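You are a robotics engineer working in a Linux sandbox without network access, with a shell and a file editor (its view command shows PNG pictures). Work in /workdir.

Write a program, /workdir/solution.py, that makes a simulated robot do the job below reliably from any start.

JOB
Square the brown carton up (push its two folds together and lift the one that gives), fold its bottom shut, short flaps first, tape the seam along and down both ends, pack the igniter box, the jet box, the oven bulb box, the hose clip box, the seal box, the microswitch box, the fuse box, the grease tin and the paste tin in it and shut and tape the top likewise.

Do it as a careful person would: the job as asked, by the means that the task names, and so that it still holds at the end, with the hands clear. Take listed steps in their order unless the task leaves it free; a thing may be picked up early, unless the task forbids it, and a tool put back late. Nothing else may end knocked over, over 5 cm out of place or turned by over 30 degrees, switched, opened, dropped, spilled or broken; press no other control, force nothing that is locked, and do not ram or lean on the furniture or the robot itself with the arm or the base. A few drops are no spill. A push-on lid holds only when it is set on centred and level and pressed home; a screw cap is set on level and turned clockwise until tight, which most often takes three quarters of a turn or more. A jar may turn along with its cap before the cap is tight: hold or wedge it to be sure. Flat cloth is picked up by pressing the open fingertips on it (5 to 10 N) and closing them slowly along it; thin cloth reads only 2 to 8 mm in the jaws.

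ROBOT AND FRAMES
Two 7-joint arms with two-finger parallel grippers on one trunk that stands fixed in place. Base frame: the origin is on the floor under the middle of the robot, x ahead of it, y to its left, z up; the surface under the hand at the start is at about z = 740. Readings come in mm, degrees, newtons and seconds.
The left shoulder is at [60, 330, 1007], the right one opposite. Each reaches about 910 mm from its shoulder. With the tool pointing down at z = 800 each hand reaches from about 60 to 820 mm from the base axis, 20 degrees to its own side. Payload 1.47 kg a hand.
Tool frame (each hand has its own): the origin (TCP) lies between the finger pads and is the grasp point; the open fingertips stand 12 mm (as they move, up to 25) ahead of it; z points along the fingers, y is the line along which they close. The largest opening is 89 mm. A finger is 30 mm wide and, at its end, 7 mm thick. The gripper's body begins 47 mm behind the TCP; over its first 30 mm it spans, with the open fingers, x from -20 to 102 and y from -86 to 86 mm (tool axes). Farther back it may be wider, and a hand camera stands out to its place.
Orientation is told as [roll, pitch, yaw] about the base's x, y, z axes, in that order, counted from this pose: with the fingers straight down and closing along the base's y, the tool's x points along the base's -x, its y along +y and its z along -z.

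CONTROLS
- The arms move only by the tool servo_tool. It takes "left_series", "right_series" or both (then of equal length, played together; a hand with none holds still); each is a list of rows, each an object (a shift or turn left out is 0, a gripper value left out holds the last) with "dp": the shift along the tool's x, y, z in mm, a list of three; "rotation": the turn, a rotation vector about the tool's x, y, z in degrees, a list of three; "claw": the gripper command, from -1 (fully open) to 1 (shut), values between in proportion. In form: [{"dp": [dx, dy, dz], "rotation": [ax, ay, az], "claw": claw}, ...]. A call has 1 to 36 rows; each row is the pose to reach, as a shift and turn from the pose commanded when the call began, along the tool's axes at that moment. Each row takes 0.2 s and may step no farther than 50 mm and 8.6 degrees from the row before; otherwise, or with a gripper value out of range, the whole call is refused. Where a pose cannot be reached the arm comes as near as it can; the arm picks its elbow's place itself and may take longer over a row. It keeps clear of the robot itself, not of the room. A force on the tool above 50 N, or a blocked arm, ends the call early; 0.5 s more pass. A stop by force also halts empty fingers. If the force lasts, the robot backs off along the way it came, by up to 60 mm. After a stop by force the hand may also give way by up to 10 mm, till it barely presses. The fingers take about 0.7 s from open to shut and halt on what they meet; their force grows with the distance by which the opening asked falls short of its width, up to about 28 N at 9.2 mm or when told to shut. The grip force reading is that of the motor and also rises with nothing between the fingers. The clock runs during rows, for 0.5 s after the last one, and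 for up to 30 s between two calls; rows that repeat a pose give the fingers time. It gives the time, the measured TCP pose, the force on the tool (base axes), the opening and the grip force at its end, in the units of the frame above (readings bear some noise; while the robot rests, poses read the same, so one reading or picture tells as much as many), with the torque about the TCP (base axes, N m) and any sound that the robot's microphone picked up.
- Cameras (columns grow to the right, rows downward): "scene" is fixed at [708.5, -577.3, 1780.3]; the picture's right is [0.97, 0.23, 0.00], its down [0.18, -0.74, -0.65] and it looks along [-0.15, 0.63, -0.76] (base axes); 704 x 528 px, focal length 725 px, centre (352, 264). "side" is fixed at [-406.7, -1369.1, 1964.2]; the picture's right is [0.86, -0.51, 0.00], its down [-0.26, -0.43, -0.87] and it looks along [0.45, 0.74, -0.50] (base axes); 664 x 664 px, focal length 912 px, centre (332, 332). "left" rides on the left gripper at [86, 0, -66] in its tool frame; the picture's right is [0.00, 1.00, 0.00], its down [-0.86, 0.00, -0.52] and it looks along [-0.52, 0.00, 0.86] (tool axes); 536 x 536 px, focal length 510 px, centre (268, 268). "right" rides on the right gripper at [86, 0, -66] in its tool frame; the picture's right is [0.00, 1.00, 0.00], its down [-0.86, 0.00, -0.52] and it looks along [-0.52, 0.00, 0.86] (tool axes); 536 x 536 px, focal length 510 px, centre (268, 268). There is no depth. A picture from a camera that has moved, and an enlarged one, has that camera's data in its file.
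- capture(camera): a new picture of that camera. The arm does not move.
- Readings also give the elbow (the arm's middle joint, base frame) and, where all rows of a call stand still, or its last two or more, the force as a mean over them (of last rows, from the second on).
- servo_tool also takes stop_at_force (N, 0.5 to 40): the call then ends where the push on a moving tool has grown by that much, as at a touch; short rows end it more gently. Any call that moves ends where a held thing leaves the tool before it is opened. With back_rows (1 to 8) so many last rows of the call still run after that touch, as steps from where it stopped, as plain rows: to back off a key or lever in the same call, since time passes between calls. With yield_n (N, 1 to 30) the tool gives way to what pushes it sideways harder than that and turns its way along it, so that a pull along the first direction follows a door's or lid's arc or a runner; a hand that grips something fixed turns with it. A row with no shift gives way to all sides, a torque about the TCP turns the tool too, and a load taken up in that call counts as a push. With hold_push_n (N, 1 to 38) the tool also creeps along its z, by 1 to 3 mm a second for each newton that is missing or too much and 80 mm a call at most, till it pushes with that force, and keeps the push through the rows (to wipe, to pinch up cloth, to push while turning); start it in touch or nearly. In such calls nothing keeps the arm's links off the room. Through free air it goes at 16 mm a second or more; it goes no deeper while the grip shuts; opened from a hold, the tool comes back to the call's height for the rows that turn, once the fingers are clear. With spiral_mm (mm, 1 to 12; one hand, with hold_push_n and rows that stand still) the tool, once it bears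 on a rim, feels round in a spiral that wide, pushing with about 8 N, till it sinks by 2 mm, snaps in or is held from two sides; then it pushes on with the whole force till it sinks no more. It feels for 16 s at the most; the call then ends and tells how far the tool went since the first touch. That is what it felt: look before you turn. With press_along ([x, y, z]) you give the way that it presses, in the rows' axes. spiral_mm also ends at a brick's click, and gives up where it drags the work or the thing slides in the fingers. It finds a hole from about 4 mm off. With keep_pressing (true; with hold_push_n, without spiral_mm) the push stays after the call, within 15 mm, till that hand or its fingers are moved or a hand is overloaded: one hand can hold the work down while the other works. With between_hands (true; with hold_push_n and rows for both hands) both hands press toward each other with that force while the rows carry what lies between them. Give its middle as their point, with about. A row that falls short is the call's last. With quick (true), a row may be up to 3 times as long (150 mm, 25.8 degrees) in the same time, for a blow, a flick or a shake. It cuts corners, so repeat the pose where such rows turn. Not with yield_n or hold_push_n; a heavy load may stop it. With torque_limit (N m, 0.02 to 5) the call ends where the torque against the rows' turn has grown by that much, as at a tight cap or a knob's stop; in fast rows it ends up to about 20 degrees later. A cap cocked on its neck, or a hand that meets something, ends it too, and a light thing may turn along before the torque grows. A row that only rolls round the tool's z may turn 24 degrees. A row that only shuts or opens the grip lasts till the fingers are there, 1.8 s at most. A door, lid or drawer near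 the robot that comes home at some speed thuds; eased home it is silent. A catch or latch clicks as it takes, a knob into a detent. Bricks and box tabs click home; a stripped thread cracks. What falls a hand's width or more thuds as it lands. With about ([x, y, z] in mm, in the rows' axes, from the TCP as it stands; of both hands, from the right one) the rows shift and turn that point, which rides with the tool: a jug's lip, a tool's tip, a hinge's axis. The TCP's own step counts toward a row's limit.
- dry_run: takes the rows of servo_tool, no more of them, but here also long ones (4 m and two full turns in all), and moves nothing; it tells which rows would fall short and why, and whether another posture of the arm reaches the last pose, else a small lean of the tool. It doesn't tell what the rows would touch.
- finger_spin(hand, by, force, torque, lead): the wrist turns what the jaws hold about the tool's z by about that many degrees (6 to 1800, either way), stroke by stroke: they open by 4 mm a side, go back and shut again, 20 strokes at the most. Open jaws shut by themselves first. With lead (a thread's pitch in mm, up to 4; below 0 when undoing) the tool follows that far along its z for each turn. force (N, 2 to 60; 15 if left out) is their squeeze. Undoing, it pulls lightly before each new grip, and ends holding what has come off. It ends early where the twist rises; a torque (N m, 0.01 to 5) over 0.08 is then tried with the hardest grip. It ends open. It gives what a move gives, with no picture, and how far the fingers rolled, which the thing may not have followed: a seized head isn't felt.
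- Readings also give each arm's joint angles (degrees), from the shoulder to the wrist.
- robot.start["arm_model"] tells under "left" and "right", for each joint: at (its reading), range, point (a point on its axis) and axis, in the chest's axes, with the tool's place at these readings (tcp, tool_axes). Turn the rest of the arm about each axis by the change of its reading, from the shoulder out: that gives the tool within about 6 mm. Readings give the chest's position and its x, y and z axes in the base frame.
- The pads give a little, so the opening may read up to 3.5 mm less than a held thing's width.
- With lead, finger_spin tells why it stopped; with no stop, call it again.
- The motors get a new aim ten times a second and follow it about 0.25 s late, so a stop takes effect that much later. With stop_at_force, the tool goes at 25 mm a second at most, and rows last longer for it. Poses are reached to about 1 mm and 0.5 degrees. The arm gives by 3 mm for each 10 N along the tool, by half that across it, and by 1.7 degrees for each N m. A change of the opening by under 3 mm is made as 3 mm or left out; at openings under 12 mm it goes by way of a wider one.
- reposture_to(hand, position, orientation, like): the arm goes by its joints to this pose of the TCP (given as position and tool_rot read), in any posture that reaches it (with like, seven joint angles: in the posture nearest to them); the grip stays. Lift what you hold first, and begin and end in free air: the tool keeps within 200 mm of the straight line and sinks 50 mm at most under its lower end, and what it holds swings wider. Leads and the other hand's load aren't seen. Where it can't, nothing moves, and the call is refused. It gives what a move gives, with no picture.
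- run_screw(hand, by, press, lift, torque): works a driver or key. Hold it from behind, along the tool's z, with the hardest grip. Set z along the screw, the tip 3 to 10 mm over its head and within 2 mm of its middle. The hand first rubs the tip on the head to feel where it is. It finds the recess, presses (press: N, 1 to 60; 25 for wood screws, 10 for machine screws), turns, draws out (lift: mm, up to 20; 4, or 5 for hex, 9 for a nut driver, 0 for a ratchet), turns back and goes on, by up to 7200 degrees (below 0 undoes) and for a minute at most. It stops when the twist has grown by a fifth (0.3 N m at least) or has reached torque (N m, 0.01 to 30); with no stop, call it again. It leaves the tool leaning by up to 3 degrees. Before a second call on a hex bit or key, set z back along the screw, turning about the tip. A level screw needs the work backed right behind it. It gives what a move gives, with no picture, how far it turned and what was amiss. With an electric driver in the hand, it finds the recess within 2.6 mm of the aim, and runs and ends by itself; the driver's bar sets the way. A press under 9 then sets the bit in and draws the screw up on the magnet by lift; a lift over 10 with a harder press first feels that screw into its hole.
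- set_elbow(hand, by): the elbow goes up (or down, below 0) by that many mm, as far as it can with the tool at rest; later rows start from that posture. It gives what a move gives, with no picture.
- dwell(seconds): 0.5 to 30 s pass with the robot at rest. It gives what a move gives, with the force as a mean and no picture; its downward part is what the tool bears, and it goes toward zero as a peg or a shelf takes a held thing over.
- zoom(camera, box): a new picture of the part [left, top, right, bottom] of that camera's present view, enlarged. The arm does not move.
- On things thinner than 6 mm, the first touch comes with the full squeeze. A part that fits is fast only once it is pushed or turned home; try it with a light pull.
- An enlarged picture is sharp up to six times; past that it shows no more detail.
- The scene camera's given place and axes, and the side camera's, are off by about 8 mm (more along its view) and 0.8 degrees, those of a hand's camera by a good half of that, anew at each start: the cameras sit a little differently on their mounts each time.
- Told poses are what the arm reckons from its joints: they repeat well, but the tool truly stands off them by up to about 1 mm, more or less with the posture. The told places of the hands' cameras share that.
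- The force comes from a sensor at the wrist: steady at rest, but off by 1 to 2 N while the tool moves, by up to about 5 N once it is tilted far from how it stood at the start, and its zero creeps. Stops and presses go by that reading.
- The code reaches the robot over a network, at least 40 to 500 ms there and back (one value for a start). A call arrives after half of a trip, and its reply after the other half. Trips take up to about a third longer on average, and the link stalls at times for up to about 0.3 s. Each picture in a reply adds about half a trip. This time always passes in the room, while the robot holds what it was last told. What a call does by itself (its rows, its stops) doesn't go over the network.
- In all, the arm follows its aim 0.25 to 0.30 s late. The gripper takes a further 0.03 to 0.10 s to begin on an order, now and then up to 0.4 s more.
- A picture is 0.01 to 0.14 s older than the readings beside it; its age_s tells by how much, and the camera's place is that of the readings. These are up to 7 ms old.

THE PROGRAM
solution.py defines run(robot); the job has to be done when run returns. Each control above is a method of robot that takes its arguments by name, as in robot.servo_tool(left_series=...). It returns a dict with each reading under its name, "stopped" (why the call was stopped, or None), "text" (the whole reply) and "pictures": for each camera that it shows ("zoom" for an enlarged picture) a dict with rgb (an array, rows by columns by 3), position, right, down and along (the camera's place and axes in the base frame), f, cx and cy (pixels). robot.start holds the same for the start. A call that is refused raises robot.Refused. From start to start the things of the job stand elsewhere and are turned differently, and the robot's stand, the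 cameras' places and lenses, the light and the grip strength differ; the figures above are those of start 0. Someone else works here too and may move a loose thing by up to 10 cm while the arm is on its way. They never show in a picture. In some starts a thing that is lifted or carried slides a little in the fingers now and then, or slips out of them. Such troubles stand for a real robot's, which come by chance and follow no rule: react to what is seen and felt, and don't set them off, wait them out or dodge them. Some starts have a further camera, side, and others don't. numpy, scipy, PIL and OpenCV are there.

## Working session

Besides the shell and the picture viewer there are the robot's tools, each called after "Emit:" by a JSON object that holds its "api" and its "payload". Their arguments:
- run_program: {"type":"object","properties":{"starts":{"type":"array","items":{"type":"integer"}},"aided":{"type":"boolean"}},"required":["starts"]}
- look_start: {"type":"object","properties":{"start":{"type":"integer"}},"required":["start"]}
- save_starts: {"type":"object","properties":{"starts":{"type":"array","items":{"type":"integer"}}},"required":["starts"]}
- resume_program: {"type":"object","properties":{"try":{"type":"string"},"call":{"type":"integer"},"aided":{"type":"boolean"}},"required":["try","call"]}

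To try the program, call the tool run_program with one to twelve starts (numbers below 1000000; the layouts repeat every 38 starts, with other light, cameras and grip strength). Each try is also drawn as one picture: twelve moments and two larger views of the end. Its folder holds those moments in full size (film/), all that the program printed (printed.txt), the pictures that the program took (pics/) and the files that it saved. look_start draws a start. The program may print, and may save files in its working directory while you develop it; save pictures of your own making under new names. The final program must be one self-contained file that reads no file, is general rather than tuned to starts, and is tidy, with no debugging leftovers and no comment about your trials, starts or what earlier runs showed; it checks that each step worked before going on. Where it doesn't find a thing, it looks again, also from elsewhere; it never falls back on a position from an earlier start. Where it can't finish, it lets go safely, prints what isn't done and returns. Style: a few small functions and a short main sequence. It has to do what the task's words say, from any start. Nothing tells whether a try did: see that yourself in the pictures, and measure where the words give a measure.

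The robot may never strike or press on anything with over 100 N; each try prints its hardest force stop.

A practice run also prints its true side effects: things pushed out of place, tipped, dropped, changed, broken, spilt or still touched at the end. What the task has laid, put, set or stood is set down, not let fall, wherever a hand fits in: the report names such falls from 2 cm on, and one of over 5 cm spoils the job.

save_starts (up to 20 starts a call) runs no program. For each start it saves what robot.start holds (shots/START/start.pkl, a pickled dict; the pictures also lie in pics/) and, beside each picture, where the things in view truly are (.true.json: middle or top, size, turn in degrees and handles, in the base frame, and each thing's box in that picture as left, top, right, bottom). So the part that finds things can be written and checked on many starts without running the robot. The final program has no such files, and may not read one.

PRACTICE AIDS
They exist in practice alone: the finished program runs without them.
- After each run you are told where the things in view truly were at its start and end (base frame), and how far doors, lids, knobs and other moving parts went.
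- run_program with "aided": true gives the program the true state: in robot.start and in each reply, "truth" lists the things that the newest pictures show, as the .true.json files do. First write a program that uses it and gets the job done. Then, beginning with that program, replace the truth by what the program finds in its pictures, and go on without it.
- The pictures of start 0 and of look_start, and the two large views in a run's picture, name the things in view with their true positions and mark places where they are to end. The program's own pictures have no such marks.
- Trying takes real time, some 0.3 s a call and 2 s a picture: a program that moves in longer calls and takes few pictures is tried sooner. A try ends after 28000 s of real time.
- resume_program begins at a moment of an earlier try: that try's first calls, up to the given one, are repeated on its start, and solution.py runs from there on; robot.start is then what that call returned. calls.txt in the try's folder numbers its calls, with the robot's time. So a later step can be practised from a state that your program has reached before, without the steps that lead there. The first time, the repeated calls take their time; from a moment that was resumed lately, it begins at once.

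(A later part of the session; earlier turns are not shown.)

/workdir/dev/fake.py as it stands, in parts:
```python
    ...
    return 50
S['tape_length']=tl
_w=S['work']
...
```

```bash
cd /workdir && cat src/p6.py && cat dev/sum.py
```

```text
# ---------------------------------------------------------------- the job

Room = collections.namedtuple("Room", "flat gun board")     # the carton as it lay, the gun's place, the board


def find_things(bot):
    bot.park("right")
    bot.lift("left")
    middle = vec(550, 75, 180)      # of the table
    calibrate(bot, "left", put(0 * Z, middle))
    place, _ = seek(bot, "left", "carton", [carton_shape(FLAT)], TINTED_TAN, middle, 220, 60, 580)
    bot.gains["left"] = balance(bot.look("left"), place)
    true_aim(bot, place)
    flat = find_carton(bot, Carton(place, FLAT))
    beside = vec(flat.place[0], flat.place[1] - 280, 0)
    calibrate(bot, "right", put(0 * Z, beside))
    return Room(flat, find_gun(bot, beside), find_board(bot.robot.start["pictures"]["scene"], flat))


def bench(flat, forward, yaw=165):
    """Where to work: on the ground that the flat carton leaves free, and in good reach of both hands."""
    near = min(flat.at(a, c, 0)[0] for a in (-126, 126) for c in (-185, 185))
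    return vec(max(near + 80, np.clip(flat.place[0] + forward, 485, 540)), flat.place[1] - 45, yaw)


def bring(bot, box, place):
    for _ in range(2):
        if np.hypot(*(box.place - place)[:2]) > 20 or abs(box.place[2] - place[2]) > 6:
            box = work(bot, box, Carton(place, box.form), shift)
    return box


def stand_up(bot, box, room):
    box = work(bot, box, Carton(box.place, Form("on end", OPEN, OPEN)), square_up)
    box = work(bot, box, Carton(bench(room.flat, -20, 180), Form("up", OPEN, OPEN)), tumble, 0, 20, 27)
    return bring(bot, box, bench(room.flat, 70))


def fold_shut(bot, box, _):
    box = work(bot, box, box.with_flaps((89, box.form.upper[1])), fold_short_flaps)
    return work(bot, box, box.with_flaps(HALF_SHUT), fold_long_flaps)


def seal(bot, box, room):
    """Tapes the seam till the tape reaches well down both ends."""
    site = bench(room.flat, 70 if box.form.lower == OPEN else 90)
    for _ in range(5):
        box = bring(bot, box, site)
        box = attempt(bot, box, box.with_flaps(SHUT), tape, room.gun)
        if box.form.upper == SHUT:
            box = bring(bot, box, site)
            if all(tape_length(bot, box, end) > 35 for end in (1, -1)):
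                return box
    raise Trouble("the tape does not reach along the seam and down both ends")


def turn_upright(bot, box, room):
    x, y, _ = bench(room.flat, 30) - 34 * box.a
    midway = vec(x, y, np.clip(180 - y / 7, 165, 195))      # turned so that neither wrist comes near its shoulder
    box = work(bot, box, Carton(midway, Form("on end", SHUT, OPEN)), tumble, 0, 2, 35)
    return work(bot, box, Carton(bench(room.flat, -20, 175), Form("up", OPEN, SHUT)), tumble, 26, 20, 57)


def fill(bot, box, room):
    """Packs the items. To get at one that lies on or under a flap, it raises the flaps and moves the carton aside."""
    packer, site, aside = Packer(bot, box, room.flat, room.board), box.place, box.place + 50 * box.c
    for _ in range(4 * len(ITEMS)):
        stuck = packer.stuck(box)
        drop.box = box  #D
        if stuck: say("STUCK", stuck)  #D
        if stuck and box.form.upper == SPREAD:
            box = bring(bot, work(bot, box, box.with_flaps(OPEN), fold_long_flaps), aside)
        elif stuck and stuck[0] not in packer.pieces:
            raise Trouble(f"the {stuck[0]} was not found")
        elif not stuck and box.form.upper == OPEN:
            box = bring(bot, box, site)
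            box = work(bot, box, box.with_flaps(SPREAD), spread_long_flaps)
        elif not packer.waiting():
            watch(bot, "left", box.at(0, 0, 40), 330, -60); inside(box)  #D
            return find_carton(bot, box)
        else:
            try:
                packer.move(box, (stuck or packer.waiting())[0])
            except Trouble as trouble:
                print(f"packing: {trouble}")
                log(bot, f"TROUBLE {trouble} {bot.pose('left')[0].round()}")  #D
                bot.let_go()
                packer.pieces.clear()
                box = find_carton(bot, box)
    raise Trouble("not packed: " + ", ".join(packer.waiting()))


def run(robot):
    bot = Bot(robot)
    steps = [("square the carton up", stand_up), ("fold its bottom shut", fold_shut), ("tape its bottom", seal),
             ("turn it upright", turn_upright), ("pack it", fill), ("fold its top shut", fold_shut), ("tape its top", seal)]
    try:
        if RESUME: room, box = resume(bot, steps)  #D
        else:  #D
          room = find_things(bot)  #F        room = find_things(bot)
          box = room.flat  #F        box = room.flat
        while steps:
            if not stage(bot, room, box, 7 - len(steps)): break  #D
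            box = (guntest if GUNS and len(steps) == 5 else steps[0][1])(bot, box, room)  #F            box = steps[0][1](bot, box, room)
            steps.pop(0)
    except (Trouble, robot.Refused) as trouble:
        print(f"Stopped, because {trouble}. Not done: " + ", ".join(name for name, _ in steps))
        log(bot, f"TROUBLE FINAL {trouble}")  #D
        bot.let_go()
    with contextlib.suppress(Trouble):
        bot.park(*HANDS)
import sys,re,glob
for d in sorted(glob.glob(f'/workdir/runs/{sys.argv[1]}*')):
    if len(sys.argv)>2 and d.split('start')[1] not in sys.argv[2:]: continue
    print('=====',d[14:]); st=0; out=[]; last=None
    for l in open(d+'/log.txt'):
        l=l.rstrip(); m=None
        if l.startswith('== stage'): st=int(l.split()[2]); continue
        short=re.sub(r'ERR-\S+ |F \S+ \| \S+ ','',l)
        if re.search('TROUBLE|STOP|SLIPPED|poor|other slot|room -|thud|ELB',l) and 'SOUND' not in l: m=short[:230]
        elif l.startswith('refused'): m='refused '+l.split()[1]
        elif l.startswith('strain') and int(l.split()[2])>45: m=l[:18]
        elif l.startswith('LENGTHS'): m=' '.join(re.findall(r'\d+(?=\))',l)) or l; m='LEN '+m
        elif 'short rest' in l and re.search(r'(left|right)_[tb]=',l): m='rest '+' '.join(re.findall(r'(?:left|right)_[tb]=\S+',l))
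        elif ' picked ' in l and float(l.split()[3])<5: m='missed'
        elif '  down ' in l and not -5<=float(l.split()[2])<=3: m=short[:40]
        elif ' gun ' in l and l[0]=='#' and st==2: m='grip '+l.split()[3]
        elif ' cut ' in l and 'snap' in l and 'cut 42' not in l: m=short[:34]
        elif l.startswith('  in '):
            v=[float(x) for x in re.findall(r'-?\d+\.?\d*',l.split('[',1)[1])]
            if max(abs(v[0]-v[3]),abs(v[1]-v[4]))>7 or len(v)>5 and v[5]>12: m=l[2:]
        elif 'see' in l and ('carton' in l or 'gun' in l):
            k=l.split()[1]; sc=re.search(r' (-?\d\.\d\d) ',l); e=re.search(r'err (\S+) (\S+) (\S+)',l)
            if k!=last:
                first=float(sc[1])
                if e and (max(abs(float(e[1])),abs(float(e[2])))>5.5 or abs(float(e[3]))>2) or first<(0.62 if 'carton' in l else 0.85): m=l.strip()
            elif float(sc[1])>first-0.04: m=f'see {k} close {first} vs {sc[1]}'
            last=k
        elif 'see' in l and 'err' in l:
            sc=float(re.search(r' (-?\d\.\d\d) ',l)[1]); e=[abs(float(x)) for x in l.split()[-3:]]
            if sc>0.9 and max(e)>5: m=l.strip()
        if m: out.append(f'{st}:{m}')
    print(' | '.join(out)); print('last stage',st, open(d+'/printed.txt').read()[-300:].strip())
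```

```bash
cd /workdir && sed -n 114,175p dev/fake.py | cut -c1-220; grep -n "def gun_slide" -A14 src/p4.py; grep -n "LENGTHS" src/*.py
```

```text
    return _w(bot,box,goal,step,*d)
S['work']=wk; S['Bot'].force=lambda b,h:S['vec'](0,0,10)
S['calibrate']=lambda b,h,p:[S['watch'](b,h,p,450,t if h=='left' else -t) for t in (10,55,100)]; S['true_aim']=lambda b,p:[S['watch'](b,'left',S['put'](0*S['Z'],p),450,t) for t in (-80,100)]; S['balance']=lambda *a:1
def stuck(p,box,_s=S['Packer'].stuck):
    r=_s(p,box); p.n=getattr(p,'n',0)+1
    if p.n==2: S['find_inside'](p.bot,box,'jet box',[]) if 0 else None
    return ['igniter box'] if p.n==2 and S.get('STUCK') else r
S['Packer'].stuck=stuck
S['Bot'].look=lambda bot,hand:FV(bot,hand); S['find_item']=find_item
def layout(i):
    t={}
    for j in (i,i+38,i+76): t={**truth(j),**t}
    return t
def one(i):
    t=layout(i); c=t.get('brown carton'); SAID.clear(); STAGE[0]=-1
    if not c or any(n not in t for n in S['ITEMS']): return i,None,[]
    e=S['heading'](c['yaw']); m=np.array(c['centre'])+75*e
    g=t.setdefault('red tape gun',dict(centre=m+[10,-270,0],yaw=5))
    NOW.update(flat=np.r_[m[:2],c['yaw']+270],gun=np.r_[g['centre'][:2],g['yaw']],t=t)
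    f=Fake(i,t)
    try: S['run'](f)
    except S['Trouble'] as e: SAID.append('TROUBLE '+str(e))
    return i,{k:dict(v) for k,v in f.worst.items()},list(SAID)
if __name__=='__main__':
    W=collections.defaultdict(list); out=open('/workdir/v/fake.txt','w')
    for i,w,said in multiprocessing.Pool(2).imap(one,[int(a) for a in sys.argv[1:] if a.isdigit()] or range(38)):
        if w is None: print('skip',i,end=' '); continue
        for l in said: print(i,l,file=out)
        for k,x in w.items(): W[k].append((i,x))
    print(); LIM=dict(inv=30,q4=166,err=3,jump=40,lim=-4,wall=0,hit=-8,low=90)
    for k,l in W.items():
        s=''
        for a,lim in LIM.items():
            bad=sorted([(x[a],i) for i,x in l if x.get(a,-1e9)>lim],reverse=True)
            if bad: s+=f' {a}[{len(bad)}] '+','.join(f'{v:.0f}@{i}' for v,i in bad[:3])
        if s: print(k[0],k[1][0],s)
48:def gun_slide(bot):
49-    """How far the gun has slid forward in the fingers, from where the camera sees its handle end."""
50-    view, (position, rotation) = bot.look("right"), bot.pose("right")
51-    slides = np.arange(-20, 40, 0.5)
52-    lines = position + np.array([[(31 + slide, y, 11) for slide in slides] for y in (-6, 0, 6)]) @ GUN_GRIP @ rotation.T
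53-    red = view.sample(view.coloured(RED)[None], 0, view.project(lines), 0).mean(0)
54-    say("  slide", slides[np.argmax(np.cumsum(red - 0.5))])  #D
55-    return slides[np.argmax(np.cumsum(red - 0.5))]
56-
57-
58-def lay_gun(bot, place):
59-    pose = gun_grip(place - gun_slide(bot) * heading(place[2]))
60-    bot.fly(above(dict(right=pose), TABLE + 250), dict(right=shifted(pose, 100 * Z)), dict(right=pose))
61-    bot.move(dict(right=shifted(pose, 100 * Z)), dict(right=shifted(pose, 30 * Z)), step=20)
62-    release_handle(bot, pose)
src/p4.py:231:    say("LENGTHS", depths[np.argmin(np.r_[on - off > 0.08, False][1:])], (on[::6] * 100).astype(int), (off[::16] * 100).astype(int))  #D
```

```bash
cd /workdir && sed -i "s/^S\['tape_length'\]=tl/S['tape_length']=tl; S['gun_slide']=lambda bot:0/" dev/fake.py && sed -i "s/m=' '.join(re.findall(r'\\\\d+(?=\\\\))',l)) or l; m='LEN '+m/m='LEN '+l.split()[1]/" dev/sum.py && grep -n LENGTHS dev/sum.py && cd dev && OMP_NUM_THREADS=1 timeout 570 python3 fake.py 2>&1 | tail -40 | cut -c1-200
```

```text
12:        elif l.startswith('LENGTHS'): m='LEN '+l.split()[1]
skip 2 skip 4 skip 28 skip 34 
find_things l  wall[5] 27@8,9@16,5@31
find_things/fly l  wall[5] 27@8,9@16,5@31
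tumble0 l  q4[1] 166@10
take_gun r  q4[4] 168@13,168@11,167@17
grip_handle r  q4[3] 167@13,167@15,166@11
tape_seam2 r  lim[2] -0@10,-1@14
lay_gun/fly r  wall[5] 25@19,17@33,12@13
lay_gun r  q4[8] 169@24,169@1,169@18 err[1] 12@20
release_handle r  q4[8] 169@24,169@1,169@18 jump[1] 43@33
tumble3 r  q4[2] 166@33,166@19 hit[1] -6@21
fill/fly l  wall[1] 3@6
fill l  wall[3] 6@31,5@6,1@8
pick_up l  wall[2] 8@6,3@8
lower l  wall[3] 8@31,6@6,2@8
release l  wall[1] 8@31
tape_seam6 r  q4[1] 167@24 lim[4] -0@27,-1@16,-1@10 wall[5] 20@19,17@33,12@13
```

Emit:
{"api": "run_program", "payload": {"starts": [2,4,28,23,14,30,27,20], "aided": true}}

```text
start 2: the program ran to its end; ended at 1694 s after 816 calls; force stops 0; side effects: none; picture: runs/067_start2/film.png
truly, at the start (base frame, mm): igniter box middle [596.0, 364.0, 758.0], turned 27.0 degrees; brown carton inside top [411.0, 89.0, 818.0], turned -91.0 degrees; jet box middle [396.0, 318.0, 754.0], turned 56.0 degrees; oven bulb box middle [512.0, 360.0, 757.0], turned -16.0 degrees; hose clip box middle [506.0, 280.0, 756.0], turned 111.0 degrees; seal box middle [731.0, 226.0, 753.0], turned 171.0 degrees; microswitch box middle [588.0, 269.0, 755.0], turned 100.0 degrees; fuse box middle [680.0, 332.0, 752.0], turned -117.0 degrees; grease tin middle [670.0, 237.0, 756.0], turned -93.0 degrees; paste tin middle [728.0, 134.0, 756.0], turned -88.0 degrees; brown carton back wall middle [454.0, -61.0, 751.0], turned to 178.0 degrees (shut 90.0, open 0.0); brown carton right wall middle [454.0, -96.0, 744.0], turned to 2.0 degrees (shut 90.0, open 0.0); brown carton back top flap middle [543.0, -62.0, 751.0], turned to 0.0 degrees (shut 90.0, open 0.0); brown carton back bottom flap middle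 [365.0, -60.0, 751.0], turned to 0.0 degrees (shut 90.0, open 0.0); brown carton right top flap middle [539.0, -97.0, 744.0], turned to -0.0 degrees (shut 90.0, open 0.0); brown carton right bottom flap middle [369.0, -95.0, 744.0], turned to -0.0 degrees (shut 90.0, open 0.0)
truly, at the end (base frame, mm): brown carton middle [565.0, 42.0, 792.0], turned -15.0 degrees; igniter box middle [529.0, 21.0, 764.0], turned -106.0 degrees; brown carton inside top [545.0, -32.0, 748.0], turned -15.0 degrees; jet box middle [578.0, -91.0, 761.0], turned 74.0 degrees; oven bulb box middle [508.0, -71.0, 763.0], turned 75.0 degrees; hose clip box middle [512.0, -22.0, 763.0], turned 75.0 degrees; seal box middle [604.0, 1.0, 760.0], turned 74.0 degrees; microswitch box middle [583.0, -43.0, 763.0], turned 76.0 degrees; fuse box middle [523.0, -74.0, 791.0], turned -105.0 degrees; grease tin middle [550.0, -32.0, 792.0], turned 159.0 degrees; paste tin middle [550.0, 17.0, 796.0], turned 128.0 degrees; red tape gun middle [541.0, -242.0, 769.0], turned 0.0 degrees; brown carton back top flap middle [535.0, -69.0, 843.0], turned to 90.3 degrees (shut 90.0, open 0.0); brown carton back wall middle [525.0, -106.0, 792.0], turned to 90.3 degrees (shut 90.0, open 0.0); brown carton front top flap middle [555.0, 5.0, 843.0], turned to 90.3 degrees (shut 90.0, open 0.0); brown carton left top flap middle [474.0, -13.0, 839.0], turned to 90.0 degrees (shut 90.0, open 0.0)
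truly, parts that move: brown carton back wall turns from 90 (shut) to 0 (open) degrees: 178 at the start, 65.9 to 178 on the way, 90.3 at the end; brown carton right wall turns from 90 (shut) to 0 (open) degrees: 2 at the start, 2 to 135 on the way, 89.7 at the end; brown carton back top flap turns from 90 (shut) to 0 (open) degrees: 0 at the start, -105.2 to 90.3 on the way, 90.3 at the end; brown carton back bottom flap turns from 90 (shut) to 0 (open) degrees: 0 at the start, 0 to 90.3 on the way, 90 at the end; brown carton right top flap turns from 90 (shut) to 0 (open) degrees: -0 at the start, -0 to 141.5 on the way, 90 at the end; brown carton right bottom flap turns from 90 (shut) to 0 (open) degrees: -0 at the start, -0 to 148.9 on the way, 89.7 at the end; brown carton left top flap turns from 90 (shut) to 0 (open) degrees: 0 at the start, 0 to 139 on the way, 90 at the end; brown carton left wall turns from 90 (shut) to 0 (open) degrees: 2 at the start, 2 to 135 on the way, 89.7 at the end
packing: something was in the hand's way
packing: stopped in row 5 (left hand): the held thing left the tool; the commanded pose is now the measured one
packing: stopped in row 20 (left hand): the held thing left the tool; the commanded pose is now the measured one
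packing: stopped in row 4 (left hand): the held thing left the tool; the commanded pose is now the measured one

start 4: the program ran to its end; ended at 1401 s after 664 calls; force stops 0; side effects: none; picture: runs/067_start4/film.png
truly, at the start (base frame, mm): igniter box middle [408.0, 367.0, 758.0], turned -85.0 degrees; brown carton inside top [420.0, 58.0, 818.0], turned -81.0 degrees; jet box middle [595.0, 239.0, 754.0], turned 177.0 degrees; oven bulb box middle [503.0, 363.0, 757.0], turned 19.0 degrees; hose clip box middle [471.0, 269.0, 756.0], turned -147.0 degrees; seal box middle [689.0, 360.0, 753.0], turned 30.0 degrees; microswitch box middle [695.0, 78.0, 755.0], turned 31.0 degrees; fuse box middle [691.0, 163.0, 752.0], turned -147.0 degrees; grease tin middle [579.0, 361.0, 756.0], turned 61.0 degrees; paste tin middle [727.0, 276.0, 756.0], turned 154.0 degrees; brown carton back wall middle [487.0, -83.0, 751.0], turned to 178.0 degrees (shut 90.0, open 0.0); brown carton back bottom flap middle [400.0, -97.0, 751.0], turned to 0.0 degrees (shut 90.0, open 0.0); brown carton left wall middle [458.0, 100.0, 748.0], turned to 2.0 degrees (shut 90.0, open 0.0); brown carton right wall middle [493.0, -118.0, 744.0], turned to 2.0 degrees (shut 90.0, open 0.0); brown carton front bottom flap middle [376.0, 51.0, 742.0], turned to 0.0 degrees (shut 90.0, open 0.0); brown carton back top flap middle [575.0, -69.0, 751.0], turned to 0.0 degrees (shut 90.0, open 0.0)
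truly, at the end (base frame, mm): brown carton middle [561.0, 21.0, 792.0], turned -15.0 degrees; igniter box middle [525.0, -3.0, 764.0], turned -103.0 degrees; brown carton inside top [541.0, -53.0, 748.0], turned -15.0 degrees; jet box middle [576.0, -109.0, 761.0], turned -105.0 degrees; oven bulb box middle [505.0, -95.0, 763.0], turned 78.0 degrees; hose clip box middle [507.0, -48.0, 763.0], turned 76.0 degrees; seal box middle [600.0, -19.0, 760.0], turned -105.0 degrees; microswitch box middle [580.0, -62.0, 763.0], turned -105.0 degrees; fuse box middle [520.0, -97.0, 791.0], turned -103.0 degrees; grease tin middle [546.0, -54.0, 792.0], turned -37.0 degrees; paste tin middle [545.0, -6.0, 796.0], turned 20.0 degrees; red tape gun middle [518.0, -263.0, 769.0], turned -8.0 degrees; brown carton back top flap middle [533.0, -91.0, 843.0], turned to 90.3 degrees (shut 90.0, open 0.0); brown carton back wall middle [523.0, -128.0, 792.0], turned to 91.0 degrees (shut 90.0, open 0.0); brown carton left top flap middle [471.0, -34.0, 839.0], turned to 90.0 degrees (shut 90.0, open 0.0); brown carton right top flap middle [613.0, -73.0, 839.0], turned to 90.0 degrees (shut 90.0, open 0.0)
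truly, parts that move: brown carton back wall turns from 90 (shut) to 0 (open) degrees: 178 at the start, 67.4 to 178 on the way, 91 at the end; brown carton back bottom flap turns from 90 (shut) to 0 (open) degrees: 0 at the start, 0 to 90.3 on the way, 90 at the end; brown carton left wall turns from 90 (shut) to 0 (open) degrees: 2 at the start, 2 to 135 on the way, 89 at the end; brown carton right wall turns from 90 (shut) to 0 (open) degrees: 2 at the start, 2 to 135 on the way, 89 at the end; brown carton front bottom flap turns from 90 (shut) to 0 (open) degrees: 0 at the start, 0 to 90.3 on the way, 90 at the end; brown carton back top flap turns from 90 (shut) to 0 (open) degrees: 0 at the start, -105 to 90.3 on the way, 90.3 at the end; brown carton right bottom flap turns from 90 (shut) to 0 (open) degrees: -0 at the start, -0 to 151 on the way, 89.7 at the end; brown carton right top flap turns from 90 (shut) to 0 (open) degrees: -0 at the start, -0 to 141.7 on the way, 90 at the end
packing: the fingers did not close on the item

start 28: the program ran to its end; ended at 1235 s after 608 calls; force stops 0; side effects: none; picture: runs/067_start28/film.png
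truly, at the start (base frame, mm): igniter box middle [421.0, 366.0, 758.0], turned 74.0 degrees; brown carton inside top [452.0, 62.0, 818.0], turned -96.0 degrees; jet box middle [386.0, 286.0, 754.0], turned 32.0 degrees; oven bulb box middle [721.0, 249.0, 757.0], turned 31.0 degrees; hose clip box middle [703.0, 117.0, 756.0], turned 13.0 degrees; seal box middle [794.0, 351.0, 753.0], turned 144.0 degrees; microswitch box middle [559.0, 236.0, 755.0], turned -61.0 degrees; fuse box middle [528.0, 331.0, 752.0], turned 8.0 degrees; grease tin middle [463.0, 295.0, 756.0], turned 16.0 degrees; paste tin middle [659.0, 348.0, 756.0], turned 158.0 degrees; brown carton back wall middle [481.0, -92.0, 751.0], turned to 178.0 degrees (shut 90.0, open 0.0); brown carton left wall middle [500.0, 92.0, 748.0], turned to 2.0 degrees (shut 90.0, open 0.0); brown carton front bottom flap middle [408.0, 66.0, 742.0], turned to 0.0 degrees (shut 90.0, open 0.0); brown carton back bottom flap middle [393.0, -83.0, 751.0], turned to 0.0 degrees (shut 90.0, open 0.0); brown carton left bottom flap middle [416.0, 101.0, 748.0], turned to 0.0 degrees (shut 90.0, open 0.0); brown carton right wall middle [478.0, -127.0, 744.0], turned to 2.0 degrees (shut 90.0, open 0.0)
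truly, at the end (base frame, mm): brown carton middle [562.0, 12.0, 792.0], turned -15.0 degrees; igniter box middle [528.0, -11.0, 764.0], turned 76.0 degrees; brown carton inside top [542.0, -62.0, 748.0], turned -15.0 degrees; jet box middle [578.0, -119.0, 761.0], turned 75.0 degrees; oven bulb box middle [509.0, -103.0, 763.0], turned 76.0 degrees; hose clip box middle [512.0, -55.0, 763.0], turned -104.0 degrees; seal box middle [604.0, -29.0, 760.0], turned 75.0 degrees; microswitch box middle [585.0, -73.0, 762.0], turned -105.0 degrees; fuse box middle [523.0, -105.0, 791.0], turned 76.0 degrees; grease tin middle [550.0, -63.0, 793.0], turned -77.0 degrees; paste tin middle [548.0, -15.0, 796.0], turned 55.0 degrees; brown carton back top flap middle [534.0, -100.0, 843.0], turned to 90.3 degrees (shut 90.0, open 0.0); brown carton back wall middle [524.0, -137.0, 792.0], turned to 91.0 degrees (shut 90.0, open 0.0); brown carton left top flap middle [472.0, -42.0, 839.0], turned to 90.0 degrees (shut 90.0, open 0.0); red tape gun middle [622.0, -241.0, 769.0], turned -1.0 degrees; brown carton right top flap middle [614.0, -82.0, 839.0], turned to 90.0 degrees (shut 90.0, open 0.0)
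truly, parts that move: brown carton back wall turns from 90 (shut) to 0 (open) degrees: 178 at the start, 67.5 to 178 on the way, 91 at the end; brown carton left wall turns from 90 (shut) to 0 (open) degrees: 2 at the start, 2 to 135 on the way, 89 at the end; brown carton front bottom flap turns from 90 (shut) to 0 (open) degrees: 0 at the start, 0 to 90.3 on the way, 90 at the end; brown carton back bottom flap turns from 90 (shut) to 0 (open) degrees: 0 at the start, 0 to 90.4 on the way, 90 at the end; brown carton left bottom flap turns from 90 (shut) to 0 (open) degrees: 0 at the start, 0 to 151.4 on the way, 89.7 at the end; brown carton right wall turns from 90 (shut) to 0 (open) degrees: 2 at the start, 2 to 135 on the way, 89 at the end; brown carton right top flap turns from 90 (shut) to 0 (open) degrees: -0 at the start, -0 to 141.1 on the way, 90 at the end; brown carton back top flap turns from 90 (shut) to 0 (open) degrees: 0 at the start, -105 to 90.3 on the way, 90.3 at the end

start 23: the program ran to its end; ended at 1538 s after 699 calls; force stops 0; side effects: none; picture: runs/067_start23/film.png
truly, at the start (base frame, mm): brown carton middle [552.0, 202.0, 742.0], turned -94.0 degrees; igniter box middle [392.0, 485.0, 758.0], turned -84.0 degrees; brown carton inside top [508.0, 206.0, 818.0], turned -94.0 degrees; jet box middle [573.0, 351.0, 754.0], turned -85.0 degrees; oven bulb box middle [718.0, 427.0, 757.0], turned -147.0 degrees; hose clip box middle [403.0, 378.0, 756.0], turned 163.0 degrees; seal box middle [639.0, 445.0, 753.0], turned 159.0 degrees; microswitch box middle [740.0, 344.0, 755.0], turned -23.0 degrees; fuse box middle [492.0, 393.0, 752.0], turned -32.0 degrees; grease tin middle [493.0, 487.0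, 756.0], turned -71.0 degrees; paste tin middle [737.0, 195.0, 756.0], turned 10.0 degrees; brown carton back wall middle [541.0, 53.0, 751.0], turned to 178.0 degrees (shut 90.0, open 0.0); brown carton right wall middle [538.0, 18.0, 744.0], turned to 2.0 degrees (shut 90.0, open 0.0); brown carton back bottom flap middle [452.0, 60.0, 751.0], turned to 0.0 degrees (shut 90.0, open 0.0); brown carton right bottom flap middle [453.0, 24.0, 744.0], turned to -0.0 degrees (shut 90.0, open 0.0); red tape gun middle [516.0, -130.0, 769.0], turned -3.0 degrees
truly, at the end (base frame, mm): brown carton middle [561.0, 158.0, 792.0], turned -15.0 degrees; igniter box middle [528.0, 135.0, 764.0], turned -105.0 degrees; brown carton inside top [542.0, 83.0, 748.0], turned -15.0 degrees; jet box middle [578.0, 26.0, 761.0], turned 76.0 degrees; oven bulb box middle [509.0, 43.0, 763.0], turned -104.0 degrees; hose clip box middle [512.0, 92.0, 763.0], turned 76.0 degrees; seal box middle [603.0, 116.0, 760.0], turned 75.0 degrees; microswitch box middle [585.0, 73.0, 762.0], turned -105.0 degrees; fuse box middle [524.0, 41.0, 791.0], turned 75.0 degrees; grease tin middle [551.0, 83.0, 793.0], turned -61.0 degrees; paste tin middle [549.0, 131.0, 796.0], turned -155.0 degrees; brown carton left top flap middle [471.0, 102.0, 839.0], turned to 90.0 degrees (shut 90.0, open 0.0); brown carton front top flap middle [552.0, 121.0, 843.0], turned to 90.3 degrees (shut 90.0, open 0.0); brown carton left wall middle [434.0, 111.0, 792.0], turned to 89.3 degrees (shut 90.0, open 0.0); brown carton back top flap middle [534.0, 45.0, 843.0], turned to 90.3 degrees (shut 90.0, open 0.0); brown carton right top flap middle [614.0, 64.0, 839.0], turned to 90.0 degrees (shut 90.0, open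 0.0)
truly, parts that move: brown carton back wall turns from 90 (shut) to 0 (open) degrees: 178 at the start, 68.9 to 178 on the way, 90.7 at the end; brown carton right wall turns from 90 (shut) to 0 (open) degrees: 2 at the start, 2 to 134.9 on the way, 89.3 at the end; brown carton back bottom flap turns from 90 (shut) to 0 (open) degrees: 0 at the start, 0 to 90.3 on the way, 90 at the end; brown carton right bottom flap turns from 90 (shut) to 0 (open) degrees: -0 at the start, -0 to 150 on the way, 89.7 at the end; brown carton right top flap turns from 90 (shut) to 0 (open) degrees: -0 at the start, -0 to 141 on the way, 90 at the end; brown carton left bottom flap turns from 90 (shut) to 0 (open) degrees: 0 at the start, 0 to 148.4 on the way, 89.7 at the end; brown carton front bottom flap turns from 90 (shut) to 0 (open) degrees: 0 at the start, 0 to 90.3 on the way, 90 at the end; brown carton left wall turns from 90 (shut) to 0 (open) degrees: 2 at the start, 2 to 134.9 on the way, 89.3 at the end
packing: the paste tin is no longer where it was
packing: the paste tin is no longer where it was
packing: the paste tin is no longer where it was

start 14: the program ran to its end; ended at 1284 s after 624 calls; force stops 0; side effects: none; picture: runs/067_start14/film.png
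truly, at the start (base frame, mm): brown carton middle [524.0, 245.0, 742.0], turned -90.0 degrees; igniter box middle [414.0, 510.0, 758.0], turned -86.0 degrees; brown carton inside top [479.0, 245.0, 818.0], turned -90.0 degrees; jet box middle [413.0, 409.0, 754.0], turned -57.0 degrees; oven bulb box middle [508.0, 524.0, 757.0], turned 168.0 degrees; hose clip box middle [502.0, 430.0, 756.0], turned -84.0 degrees; seal box middle [599.0, 509.0, 753.0], turned -34.0 degrees; microswitch box middle [574.0, 403.0, 755.0], turned 167.0 degrees; fuse box middle [701.0, 268.0, 752.0], turned -15.0 degrees; grease tin middle [719.0, 435.0, 756.0], turned -61.0 degrees; paste tin middle [720.0, 363.0, 756.0], turned 16.0 degrees; brown carton back bottom flap middle [435.0, 95.0, 751.0], turned to 0.0 degrees (shut 90.0, open 0.0); brown carton back wall middle [524.0, 95.0, 751.0], turned to 178.0 degrees (shut 90.0, open 0.0); red tape gun middle [538.0, -135.0, 769.0], turned 0.0 degrees; brown carton back top flap middle [613.0, 95.0, 751.0], turned to 0.0 degrees (shut 90.0, open 0.0); brown carton left bottom flap middle [439.0, 280.0, 748.0], turned to 0.0 degrees (shut 90.0, open 0.0)
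truly, at the end (base frame, mm): brown carton middle [561.0, 198.0, 792.0], turned -15.0 degrees; igniter box middle [529.0, 174.0, 764.0], turned -104.0 degrees; brown carton inside top [541.0, 124.0, 748.0], turned -15.0 degrees; jet box middle [578.0, 65.0, 761.0], turned 75.0 degrees; oven bulb box middle [509.0, 82.0, 763.0], turned 77.0 degrees; hose clip box middle [511.0, 129.0, 763.0], turned -103.0 degrees; seal box middle [604.0, 156.0, 760.0], turned -105.0 degrees; microswitch box middle [585.0, 112.0, 762.0], turned 75.0 degrees; fuse box middle [524.0, 79.0, 791.0], turned 77.0 degrees; grease tin middle [551.0, 122.0, 792.0], turned -165.0 degrees; paste tin middle [548.0, 170.0, 796.0], turned -82.0 degrees; brown carton left top flap middle [471.0, 143.0, 839.0], turned to 90.0 degrees (shut 90.0, open 0.0); brown carton front top flap middle [551.0, 161.0, 843.0], turned to 90.3 degrees (shut 90.0, open 0.0); brown carton left wall middle [434.0, 152.0, 792.0], turned to 89.1 degrees (shut 90.0, open 0.0); brown carton back top flap middle [533.0, 86.0, 843.0], turned to 90.3 degrees (shut 90.0, open 0.0); brown carton right top flap middle [613.0, 104.0, 839.0], turned to 90.0 degrees (shut 90.0, open 0.0)
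truly, parts that move: brown carton back bottom flap turns from 90 (shut) to 0 (open) degrees: 0 at the start, 0 to 90.3 on the way, 90 at the end; brown carton back wall turns from 90 (shut) to 0 (open) degrees: 178 at the start, 48.7 to 178 on the way, 91 at the end; brown carton back top flap turns from 90 (shut) to 0 (open) degrees: 0 at the start, -104.8 to 90.3 on the way, 90.3 at the end; brown carton left bottom flap turns from 90 (shut) to 0 (open) degrees: 0 at the start, 0 to 149.7 on the way, 89.7 at the end; brown carton front bottom flap turns from 90 (shut) to 0 (open) degrees: 0 at the start, 0 to 90.3 on the way, 90 at the end; brown carton left wall turns from 90 (shut) to 0 (open) degrees: 2 at the start, 2 to 134.3 on the way, 89.1 at the end; brown carton left top flap turns from 90 (shut) to 0 (open) degrees: 0 at the start, 0 to 137.9 on the way, 90 at the end; brown carton front top flap turns from 90 (shut) to 0 (open) degrees: 0 at the start, -104.9 to 90.3 on the way, 90.3 at the end

start 30: the program ran to its end; ended at 1469 s after 714 calls; force stops 0; side effects: none; picture: runs/067_start30/film.png
truly, at the start (base frame, mm): brown carton middle [592.0, 69.0, 742.0], turned -81.0 degrees; igniter box middle [384.0, 131.0, 758.0], turned 5.0 degrees; brown carton inside top [548.0, 62.0, 818.0], turned -81.0 degrees; jet box middle [432.0, 250.0, 754.0], turned -144.0 degrees; oven bulb box middle [470.0, 371.0, 757.0], turned -107.0 degrees; hose clip box middle [505.0, 273.0, 756.0], turned -92.0 degrees; seal box middle [737.0, 133.0, 753.0], turned -176.0 degrees; microswitch box middle [644.0, 244.0, 755.0], turned -99.0 degrees; fuse box middle [390.0, 331.0, 752.0], turned 64.0 degrees; grease tin middle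 [596.0, 309.0, 756.0], turned 109.0 degrees; paste tin middle [664.0, 319.0, 756.0], turned 179.0 degrees; brown carton back bottom flap middle [527.0, -93.0, 751.0], turned to 0.0 degrees (shut 90.0, open 0.0); brown carton right bottom flap middle [537.0, -127.0, 744.0], turned to -0.0 degrees (shut 90.0, open 0.0); brown carton front bottom flap middle [504.0, 56.0, 742.0], turned to 0.0 degrees (shut 90.0, open 0.0); brown carton left bottom flap middle [502.0, 91.0, 748.0], turned to 0.0 degrees (shut 90.0, open 0.0); brown carton back wall middle [615.0, -79.0, 751.0], turned to 178.0 degrees (shut 90.0, open 0.0)
truly, at the end (base frame, mm): brown carton middle [562.0, 26.0, 792.0], turned -15.0 degrees; igniter box middle [527.0, 4.0, 764.0], turned -105.0 degrees; brown carton inside top [542.0, -48.0, 748.0], turned -15.0 degrees; jet box middle [578.0, -104.0, 761.0], turned -105.0 degrees; oven bulb box middle [507.0, -88.0, 763.0], turned 76.0 degrees; hose clip box middle [511.0, -42.0, 763.0], turned -103.0 degrees; seal box middle [603.0, -16.0, 760.0], turned 75.0 degrees; microswitch box middle [582.0, -58.0, 763.0], turned 75.0 degrees; fuse box middle [521.0, -91.0, 791.0], turned 76.0 degrees; grease tin middle [548.0, -48.0, 792.0], turned 9.0 degrees; paste tin middle [547.0, 0.0, 796.0], turned 71.0 degrees; red tape gun middle [566.0, -287.0, 769.0], turned 6.0 degrees; brown carton back top flap middle [534.0, -86.0, 843.0], turned to 90.3 degrees (shut 90.0, open 0.0); brown carton back wall middle [524.0, -123.0, 792.0], turned to 91.0 degrees (shut 90.0, open 0.0); brown carton left top flap middle [472.0, -28.0, 839.0], turned to 90.0 degrees (shut 90.0, open 0.0); brown carton right top flap middle [614.0, -68.0, 839.0], turned to 90.0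 degrees (shut 90.0, open 0.0)
truly, parts that move: brown carton back bottom flap turns from 90 (shut) to 0 (open) degrees: 0 at the start, 0 to 90.3 on the way, 90 at the end; brown carton right bottom flap turns from 90 (shut) to 0 (open) degrees: -0 at the start, -0 to 149.9 on the way, 89.7 at the end; brown carton front bottom flap turns from 90 (shut) to 0 (open) degrees: 0 at the start, 0 to 90.3 on the way, 90 at the end; brown carton left bottom flap turns from 90 (shut) to 0 (open) degrees: 0 at the start, 0 to 149.5 on the way, 89.7 at the end; brown carton back wall turns from 90 (shut) to 0 (open) degrees: 178 at the start, 80.6 to 178 on the way, 91 at the end; brown carton right wall turns from 90 (shut) to 0 (open) degrees: 2 at the start, 2 to 135 on the way, 89 at the end; brown carton left top flap turns from 90 (shut) to 0 (open) degrees: 0 at the start, 0 to 140.6 on the way, 90 at the end; brown carton front top flap turns from 90 (shut) to 0 (open) degrees: 0 at the start, -105 to 90.3 on the way, 90.3 at the end
packing: the fingers did not close on the item
tape: stopped (right hand): the held thing left the tool; the commanded pose is now the measured one

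start 27: the program ran to its end; ended at 1367 s after 686 calls; force stops 0; side effects: none; picture: runs/067_start27/film.png
truly, at the start (base frame, mm): brown carton middle [469.0, 228.0, 742.0], turned -85.0 degrees; igniter box middle [525.0, 425.0, 758.0], turned 139.0 degrees; brown carton inside top [424.0, 224.0, 818.0], turned -85.0 degrees; jet box middle [411.0, 525.0, 754.0], turned -14.0 degrees; oven bulb box middle [437.0, 411.0, 757.0], turned -71.0 degrees; hose clip box middle [712.0, 266.0, 756.0], turned 137.0 degrees; seal box middle [664.0, 343.0, 753.0], turned 167.0 degrees; microswitch box middle [609.0, 461.0, 755.0], turned 143.0 degrees; fuse box middle [711.0, 510.0, 752.0], turned 90.0 degrees; grease tin middle [801.0, 484.0, 756.0], turned 150.0 degrees; paste tin middle [729.0, 441.0, 756.0], turned 85.0 degrees; brown carton back bottom flap middle [395.0, 71.0, 751.0], turned to 0.0 degrees (shut 90.0, open 0.0); brown carton right bottom flap middle [402.0, 36.0, 744.0], turned to -0.0 degrees (shut 90.0, open 0.0); brown carton back wall middle [483.0, 79.0, 751.0], turned to 178.0 degrees (shut 90.0, open 0.0); brown carton right wall middle [486.0, 44.0, 744.0], turned to 2.0 degrees (shut 90.0, open 0.0); brown carton front bottom flap middle [380.0, 220.0, 742.0], turned to 0.0 degrees (shut 90.0, open 0.0)
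truly, at the end (base frame, mm): brown carton middle [565.0, 182.0, 792.0], turned -15.0 degrees; igniter box middle [531.0, 161.0, 764.0], turned 75.0 degrees; brown carton inside top [545.0, 108.0, 748.0], turned -15.0 degrees; jet box middle [579.0, 49.0, 761.0], turned 75.0 degrees; oven bulb box middle [510.0, 68.0, 763.0], turned 75.0 degrees; hose clip box middle [513.0, 117.0, 763.0], turned -104.0 degrees; seal box middle [604.0, 140.0, 760.0], turned 75.0 degrees; microswitch box middle [583.0, 97.0, 763.0], turned 75.0 degrees; fuse box middle [525.0, 65.0, 791.0], turned -105.0 degrees; grease tin middle [552.0, 108.0, 792.0], turned 49.0 degrees; paste tin middle [549.0, 156.0, 796.0], turned -21.0 degrees; brown carton left top flap middle [475.0, 126.0, 839.0], turned to 90.0 degrees (shut 90.0, open 0.0); brown carton front top flap middle [555.0, 145.0, 843.0], turned to 90.3 degrees (shut 90.0, open 0.0); brown carton left wall middle [438.0, 136.0, 792.0], turned to 89.6 degrees (shut 90.0, open 0.0); brown carton back top flap middle [537.0, 70.0, 843.0], turned to 90.3 degrees (shut 90.0, open 0.0); brown carton right top flap middle [617.0, 89.0, 839.0], turned to 90.0 degrees (shut 90.0, open 0.0)
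truly, parts that move: brown carton back bottom flap turns from 90 (shut) to 0 (open) degrees: 0 at the start, 0 to 90.3 on the way, 90 at the end; brown carton right bottom flap turns from 90 (shut) to 0 (open) degrees: -0 at the start, -0 to 149.5 on the way, 89.7 at the end; brown carton back wall turns from 90 (shut) to 0 (open) degrees: 178 at the start, 67.2 to 178 on the way, 90.4 at the end; brown carton right wall turns from 90 (shut) to 0 (open) degrees: 2 at the start, 2 to 135 on the way, 89.6 at the end; brown carton front bottom flap turns from 90 (shut) to 0 (open) degrees: 0 at the start, 0 to 90.3 on the way, 90 at the end; brown carton left bottom flap turns from 90 (shut) to 0 (open) degrees: 0 at the start, 0 to 149.2 on the way, 89.7 at the end; brown carton left wall turns from 90 (shut) to 0 (open) degrees: 2 at the start, 2 to 135 on the way, 89.6 at the end; brown carton left top flap turns from 90 (shut) to 0 (open) degrees: 0 at the start, 0 to 141.5 on the way, 90 at the end
square_up: something was in the hand's way
packing: the fingers did not close on the item

start 20: the program ran to its end; ended at 1364 s after 642 calls; force stops 0; side effects: none; picture: runs/067_start20/film.png
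truly, at the start (base frame, mm): brown carton middle [624.0, 95.0, 742.0], turned -90.0 degrees; igniter box middle [515.0, 336.0, 758.0], turned 148.0 degrees; brown carton inside top [579.0, 95.0, 818.0], turned -90.0 degrees; jet box middle [499.0, 263.0, 754.0], turned -4.0 degrees; oven bulb box middle [602.0, 360.0, 757.0], turned -93.0 degrees; hose clip box middle [704.0, 252.0, 756.0], turned 81.0 degrees; seal box middle [703.0, 393.0, 753.0], turned 108.0 degrees; microswitch box middle [820.0, 202.0, 755.0], turned -143.0 degrees; fuse box middle [599.0, 241.0, 752.0], turned 95.0 degrees; grease tin middle [811.0, 301.0, 756.0], turned -47.0 degrees; paste tin middle [824.0, 108.0, 756.0], turned 46.0 degrees; brown carton back bottom flap middle [535.0, -55.0, 751.0], turned to 0.0 degrees (shut 90.0, open 0.0); brown carton right bottom flap middle [539.0, -90.0, 744.0], turned to -0.0 degrees (shut 90.0, open 0.0); brown carton back wall middle [624.0, -55.0, 751.0], turned to 178.0 degrees (shut 90.0, open 0.0); brown carton right wall middle [624.0, -90.0, 744.0], turned to 2.0 degrees (shut 90.0, open 0.0); brown carton left bottom flap middle [539.0, 130.0, 748.0], turned to 0.0 degrees (shut 90.0, open 0.0)
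truly, at the end (base frame, mm): brown carton middle [597.0, 51.0, 792.0], turned -15.0 degrees; igniter box middle [563.0, 29.0, 764.0], turned 75.0 degrees; brown carton inside top [577.0, -24.0, 748.0], turned -15.0 degrees; jet box middle [612.0, -80.0, 761.0], turned 75.0 degrees; oven bulb box middle [542.0, -63.0, 763.0], turned 76.0 degrees; hose clip box middle [544.0, -15.0, 763.0], turned -104.0 degrees; seal box middle [636.0, 10.0, 760.0], turned 75.0 degrees; microswitch box middle [614.0, -34.0, 762.0], turned 76.0 degrees; fuse box middle [557.0, -65.0, 791.0], turned -105.0 degrees; grease tin middle [582.0, -23.0, 792.0], turned -150.0 degrees; paste tin middle [579.0, 25.0, 797.0], turned -86.0 degrees; brown carton back top flap middle [569.0, -61.0, 843.0], turned to 90.3 degrees (shut 90.0, open 0.0); red tape gun middle [636.0, -284.0, 769.0], turned -1.0 degrees; brown carton back wall middle [559.0, -98.0, 792.0], turned to 90.6 degrees (shut 90.0, open 0.0); brown carton left top flap middle [507.0, -5.0, 839.0], turned to 90.0 degrees (shut 90.0, open 0.0); brown carton front top flap middle [587.0, 14.0, 843.0], turned to 90.3 degrees (shut 90.0, open 0.0)
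truly, parts that move: brown carton back bottom flap turns from 90 (shut) to 0 (open) degrees: 0 at the start, 0 to 90.4 on the way, 90 at the end; brown carton right bottom flap turns from 90 (shut) to 0 (open) degrees: -0 at the start, -0 to 150.5 on the way, 89.7 at the end; brown carton back wall turns from 90 (shut) to 0 (open) degrees: 178 at the start, 78.5 to 178 on the way, 90.6 at the end; brown carton right wall turns from 90 (shut) to 0 (open) degrees: 2 at the start, 2 to 134.6 on the way, 89.4 at the end; brown carton left bottom flap turns from 90 (shut) to 0 (open) degrees: 0 at the start, 0 to 152.1 on the way, 89.7 at the end; brown carton front bottom flap turns from 90 (shut) to 0 (open) degrees: 0 at the start, 0 to 90.3 on the way, 90 at the end; brown carton left wall turns from 90 (shut) to 0 (open) degrees: 2 at the start, 2 to 134.6 on the way, 89.4 at the end; brown carton left top flap turns from 90 (shut) to 0 (open) degrees: 0 at the start, 0 to 146.5 on the way, 90 at the end
```

```bash
cd /workdir && cp -r src v/src_067 && python3 dev/sum.py 067 | cut -c1-2200
```

```text
===== 067_start14
0:see 7 close 0.97 vs 0.93 | 0:see 15 close 1.06 vs 1.06 | 2:grip 28.0 | 2:LEN 68 | 2:LEN 53 | 5:rest left_t=80 right_t=83 | 6:see 47 close 1.13 vs 1.14 | 6:LEN 89 | 6:LEN 89
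last stage 6 
===== 067_start2
0:see 7 close 1.07 vs 1.04 | 0:see 15 close 1.13 vs 1.12 | 2:grip 28.2 | 2:LEN 65 | 2:LEN 68 | 3:#566 STOP  15, 0]/0 -14, 0]/0 (494, 46, 792, -5, 90) stopped in row 4 (right hand): the held thing left the tool; the commanded pose is now the measured one | 4:#652 TROUBLE something was in the hand's way [597. 364. 794.] back_t=-61 front_t=-61 (494, 45, 792, -6, 90) stopped in row 7 (left hand): the force on the tool changed by as much as was asked; the commanded pose now lies on the ro | 4:#930 STOP front_t=-61 -68, 49]/0 (494, 45, 792, -6, 90) stopped in row 5 (left hand): the held thing left the tool; the commanded pose is now the measured one | 4:#930 TROUBLE stopped in row 5 (left hand): the held thing left the tool; the commanded pose is now the measured one [537. 117. 945.] front_t=-61 (494, 45, 792, -6, 90) stopped in row 5 (left hand): the held thing left the tool; th | 4:#1083 STOP front_t=-61 14, 30]/109 (494, 45, 792, -6, 90) stopped in row 20 (left hand): the held thing left the tool; the commanded pose is now the measured one | 4:#1083 TROUBLE stopped in row 20 (left hand): the held thing left the tool; the commanded pose is now the measured one [557. 204. 847.] front_t=-61 (494, 45, 792, -6, 90) stopped in row 20 (left hand): the held thing left the tool; | 4:#1176 STOP front_t=-61 back_t=-61 -13, 31]/3 (494, 45, 792, -6, 90) stopped in row 4 (left hand): the held thing left the tool; the commanded pose is now the measured one | 4:#1176 TROUBLE stopped in row 4 (left hand): the held thing left the tool; the commanded pose is now the measured one [657. 319. 843.] front_t=-61 back_t=-61 (494, 45, 792, -6, 90) stopped in row 4 (left hand): the held thing left  | 5:rest left_t=80 right_t=84 | 6:see 87 close 1.19 vs 1.19 | 6:LEN 89 |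 6:LEN 89
last stage 6 : the held thing left the tool; the commanded pose is now the measured one
packing: stopped in row 20 (left hand): the held thing left the tool; the commanded pose is now the measured one
packing: stopped in row 4 (left hand): the held thing left the tool; the commanded pose is now the measured one
===== 067_start20
0:see 15 close 1.09 vs 1.09 | 2:grip 27.8 | 2:LEN 55 | 2:LEN 64 | 3:#564 STOP  13, 0]/0 -13, 0]/0 (581, 54, 792, -5, 90) stopped in row 3 (right hand): the held thing left the tool; the commanded pose is now the measured one | 5:rest right_t=87 left_t=86 | 6:see 48 close 1.17 vs 1.17 | 6:LEN 89 | 6:LEN 89
last stage 6 
===== 067_start23
0:see 7 close 1.01 vs 1.02 | 0:see 15 close 1.1 vs 1.10 | 2:grip 23.5 | 2:LEN 65 | 2:LEN 58 | 4:#971 TROUBLE the paste tin is no longer where it was [738. 194. 890.] front_t=-61 (531, 159, 792, -5, 90) | 4:see 48 paste tin ((32, 44, 44),) 0.91 err 7.1 11.6 0.0 | 4:#1022 TROUBLE the paste tin is no longer where it was [738. 195. 890.] front_t=-61 (531, 159, 792, -5, 90) | 4:#1074 TROUBLE the paste tin is no longer where it was [739. 194. 891.] front_t=-61 (531, 159, 792, -5, 90) | 5:rest left_t=79 right_t=84 | 6:see 67 close 1.21 vs 1.21 | 6:LEN 89 | 6:LEN 89
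last stage 6 packing: the paste tin is no longer where it was
packing: the paste tin is no longer where it was
packing: the paste tin is no longer where it was
===== 067_start27
0:see 7 close 1.0 vs 0.99 | 0:#74 TROUBLE something was in the hand's way left_wall=2 right_wall=2 (469, 228, 742, -85, 0) stopped in row 4 (right hand): the force on the tool changed by as much as was asked; the commanded pose now lies on the row's line, as f | 0:see 13 carton ((0, 0), (0, 0)) 0.63 err -5.2 104.8 -1.5 | 0:see 13 close 0.63 vs 0.97 | 0:#176 STOP  16, 1]/0 -16, 0]/0 (485, 185, 866, 179, 90) stopped in row 4 (right hand): the held thing left the tool; the commanded pose is now the measured one | 0:see 16 close 1.11 vs 1.10 | 2:grip 25.1 | 2:LEN 62 | 2:LEN 64 | 4:missed | 4:#746 TROUBLE the fingers did not close on the item [712. 266. 780.] front_t=-61 (491, 184, 792, -5, 90) | 5:rest left_t=82 right_t=84 | 6:see 54 close 1.22 vs 1.22 | 6:LEN 89 | 6:LEN 89
last stage 6 square_up: something was in the hand's way
packing: the fingers did not close on the item
===== 067_start28
0:see 7 close 1.0 vs 0.98 | 0:see 12 tape gun  0.73 err 0.0 -1.1 -0.2 | 0:see 16 close 1.06 vs 1.06 | 2:grip 28.3 | 2:LEN 71 | 2:LEN 56 | 5:rest left_t=76 right_t=83 | 6:see 46 close 1.14 vs 1.15 | 6:LEN 89 | 6:LEN 89
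last stage 6 
===== 067_start30
0:see 7 close 1.06 vs 1.04 | 0:see 15 close 1.14 vs 1.14 | 2:grip 22.0 | 2:LEN 63 | 2:LEN 61 | 4:missed | 4:#687 TROUBLE the fingers did not close on the item [471. 372. 781.] back_t=-61 front_t=-61 (547, 28, 792, -5, 90) | 5:rest left_t=81 right_t=84 | 6:see 53 close 1.18 vs 1.18 | 6:#1168 TROUBLE stopped (right hand): the held thing left the tool; the commanded pose is now the measured one back_t=84 front_t=87 (561, 27, 792, -15, 90) heard: thud stopped (right hand): the held thing left the tool; the commande | 6:#1169 STOP left_t=88 front_t=53 back_t=51 5, 30]/0 -2, 28]/0 (560, 27, 792, -15, 90) stopped in row 4 (left hand): the held thing left the tool; the commanded pose is now the measured one | 6:see 57 fallen gun  0.85 err 36.2 3.0 -0.4 | 6:see 58 fallen gun  1.13 err 36.4 2.9 -0.4 | 6:#1260 TROUBLE stopped (right hand): the held thing left the tool; the commanded pose is now the measured one back_t=47 front_t=47 (560, 27, 792, -15, 90) | 6:see 60 close 0.95 vs 1.17 | 6:LEN 89 | 6:LEN 89
last stage 6 packing: the fingers did not close on the item
tape: stopped (right hand): the held thing left the tool; the commanded pose is now the measured one
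===== 067_start4
0:see 7 close 1.06 vs 1.05 | 0:see 15 carton ((0, 0), (0, 0)) 1.05 err -1.0 -2.4 3.0 | 0:see 15 close 1.05 vs 1.04 | 1:see 17 carton ((90, 46), (0, 0)) 1.00 err 0.2 -2.4 3.0 | 2:grip 23.1 | 2:see 23 carton ((90, 90), (0, 0)) 1.07 err 1.4 -2.1 3.3 | 2:LEN 70 | 2:LEN 55 | 3:#505 STOP back_wall=93 17, 0]/0 -16, 0]/0 (528, 14, 854, -82, 93) stopped in row 3 (left hand): the held thing left the tool; the commanded pose is now the measured one | 3:see 26 carton ((90, 90), (0, 0)) 1.00 err -1.7 -5.9 0.4 | 3:#560 STOP  15, 0]/0 -15, 0]/0 (491, 24, 792, -6, 90) stopped in row 3 (left hand): the held thing left the tool; the commanded pose is now the measured one | 4:missed | 4:#811 TROUBLE the fingers did not close on the item [694.  77. 778.] front_t=-61 (490, 24, 792, -6, 90) | 5:rest left_t=83 right_t=84 | 6:see 54 close 1.17 vs 1.17 | 6:refused right | 6:refused right | 6:LEN 89 | 6:LEN 89
last stage 6 packing: the fingers did not close on the item
```

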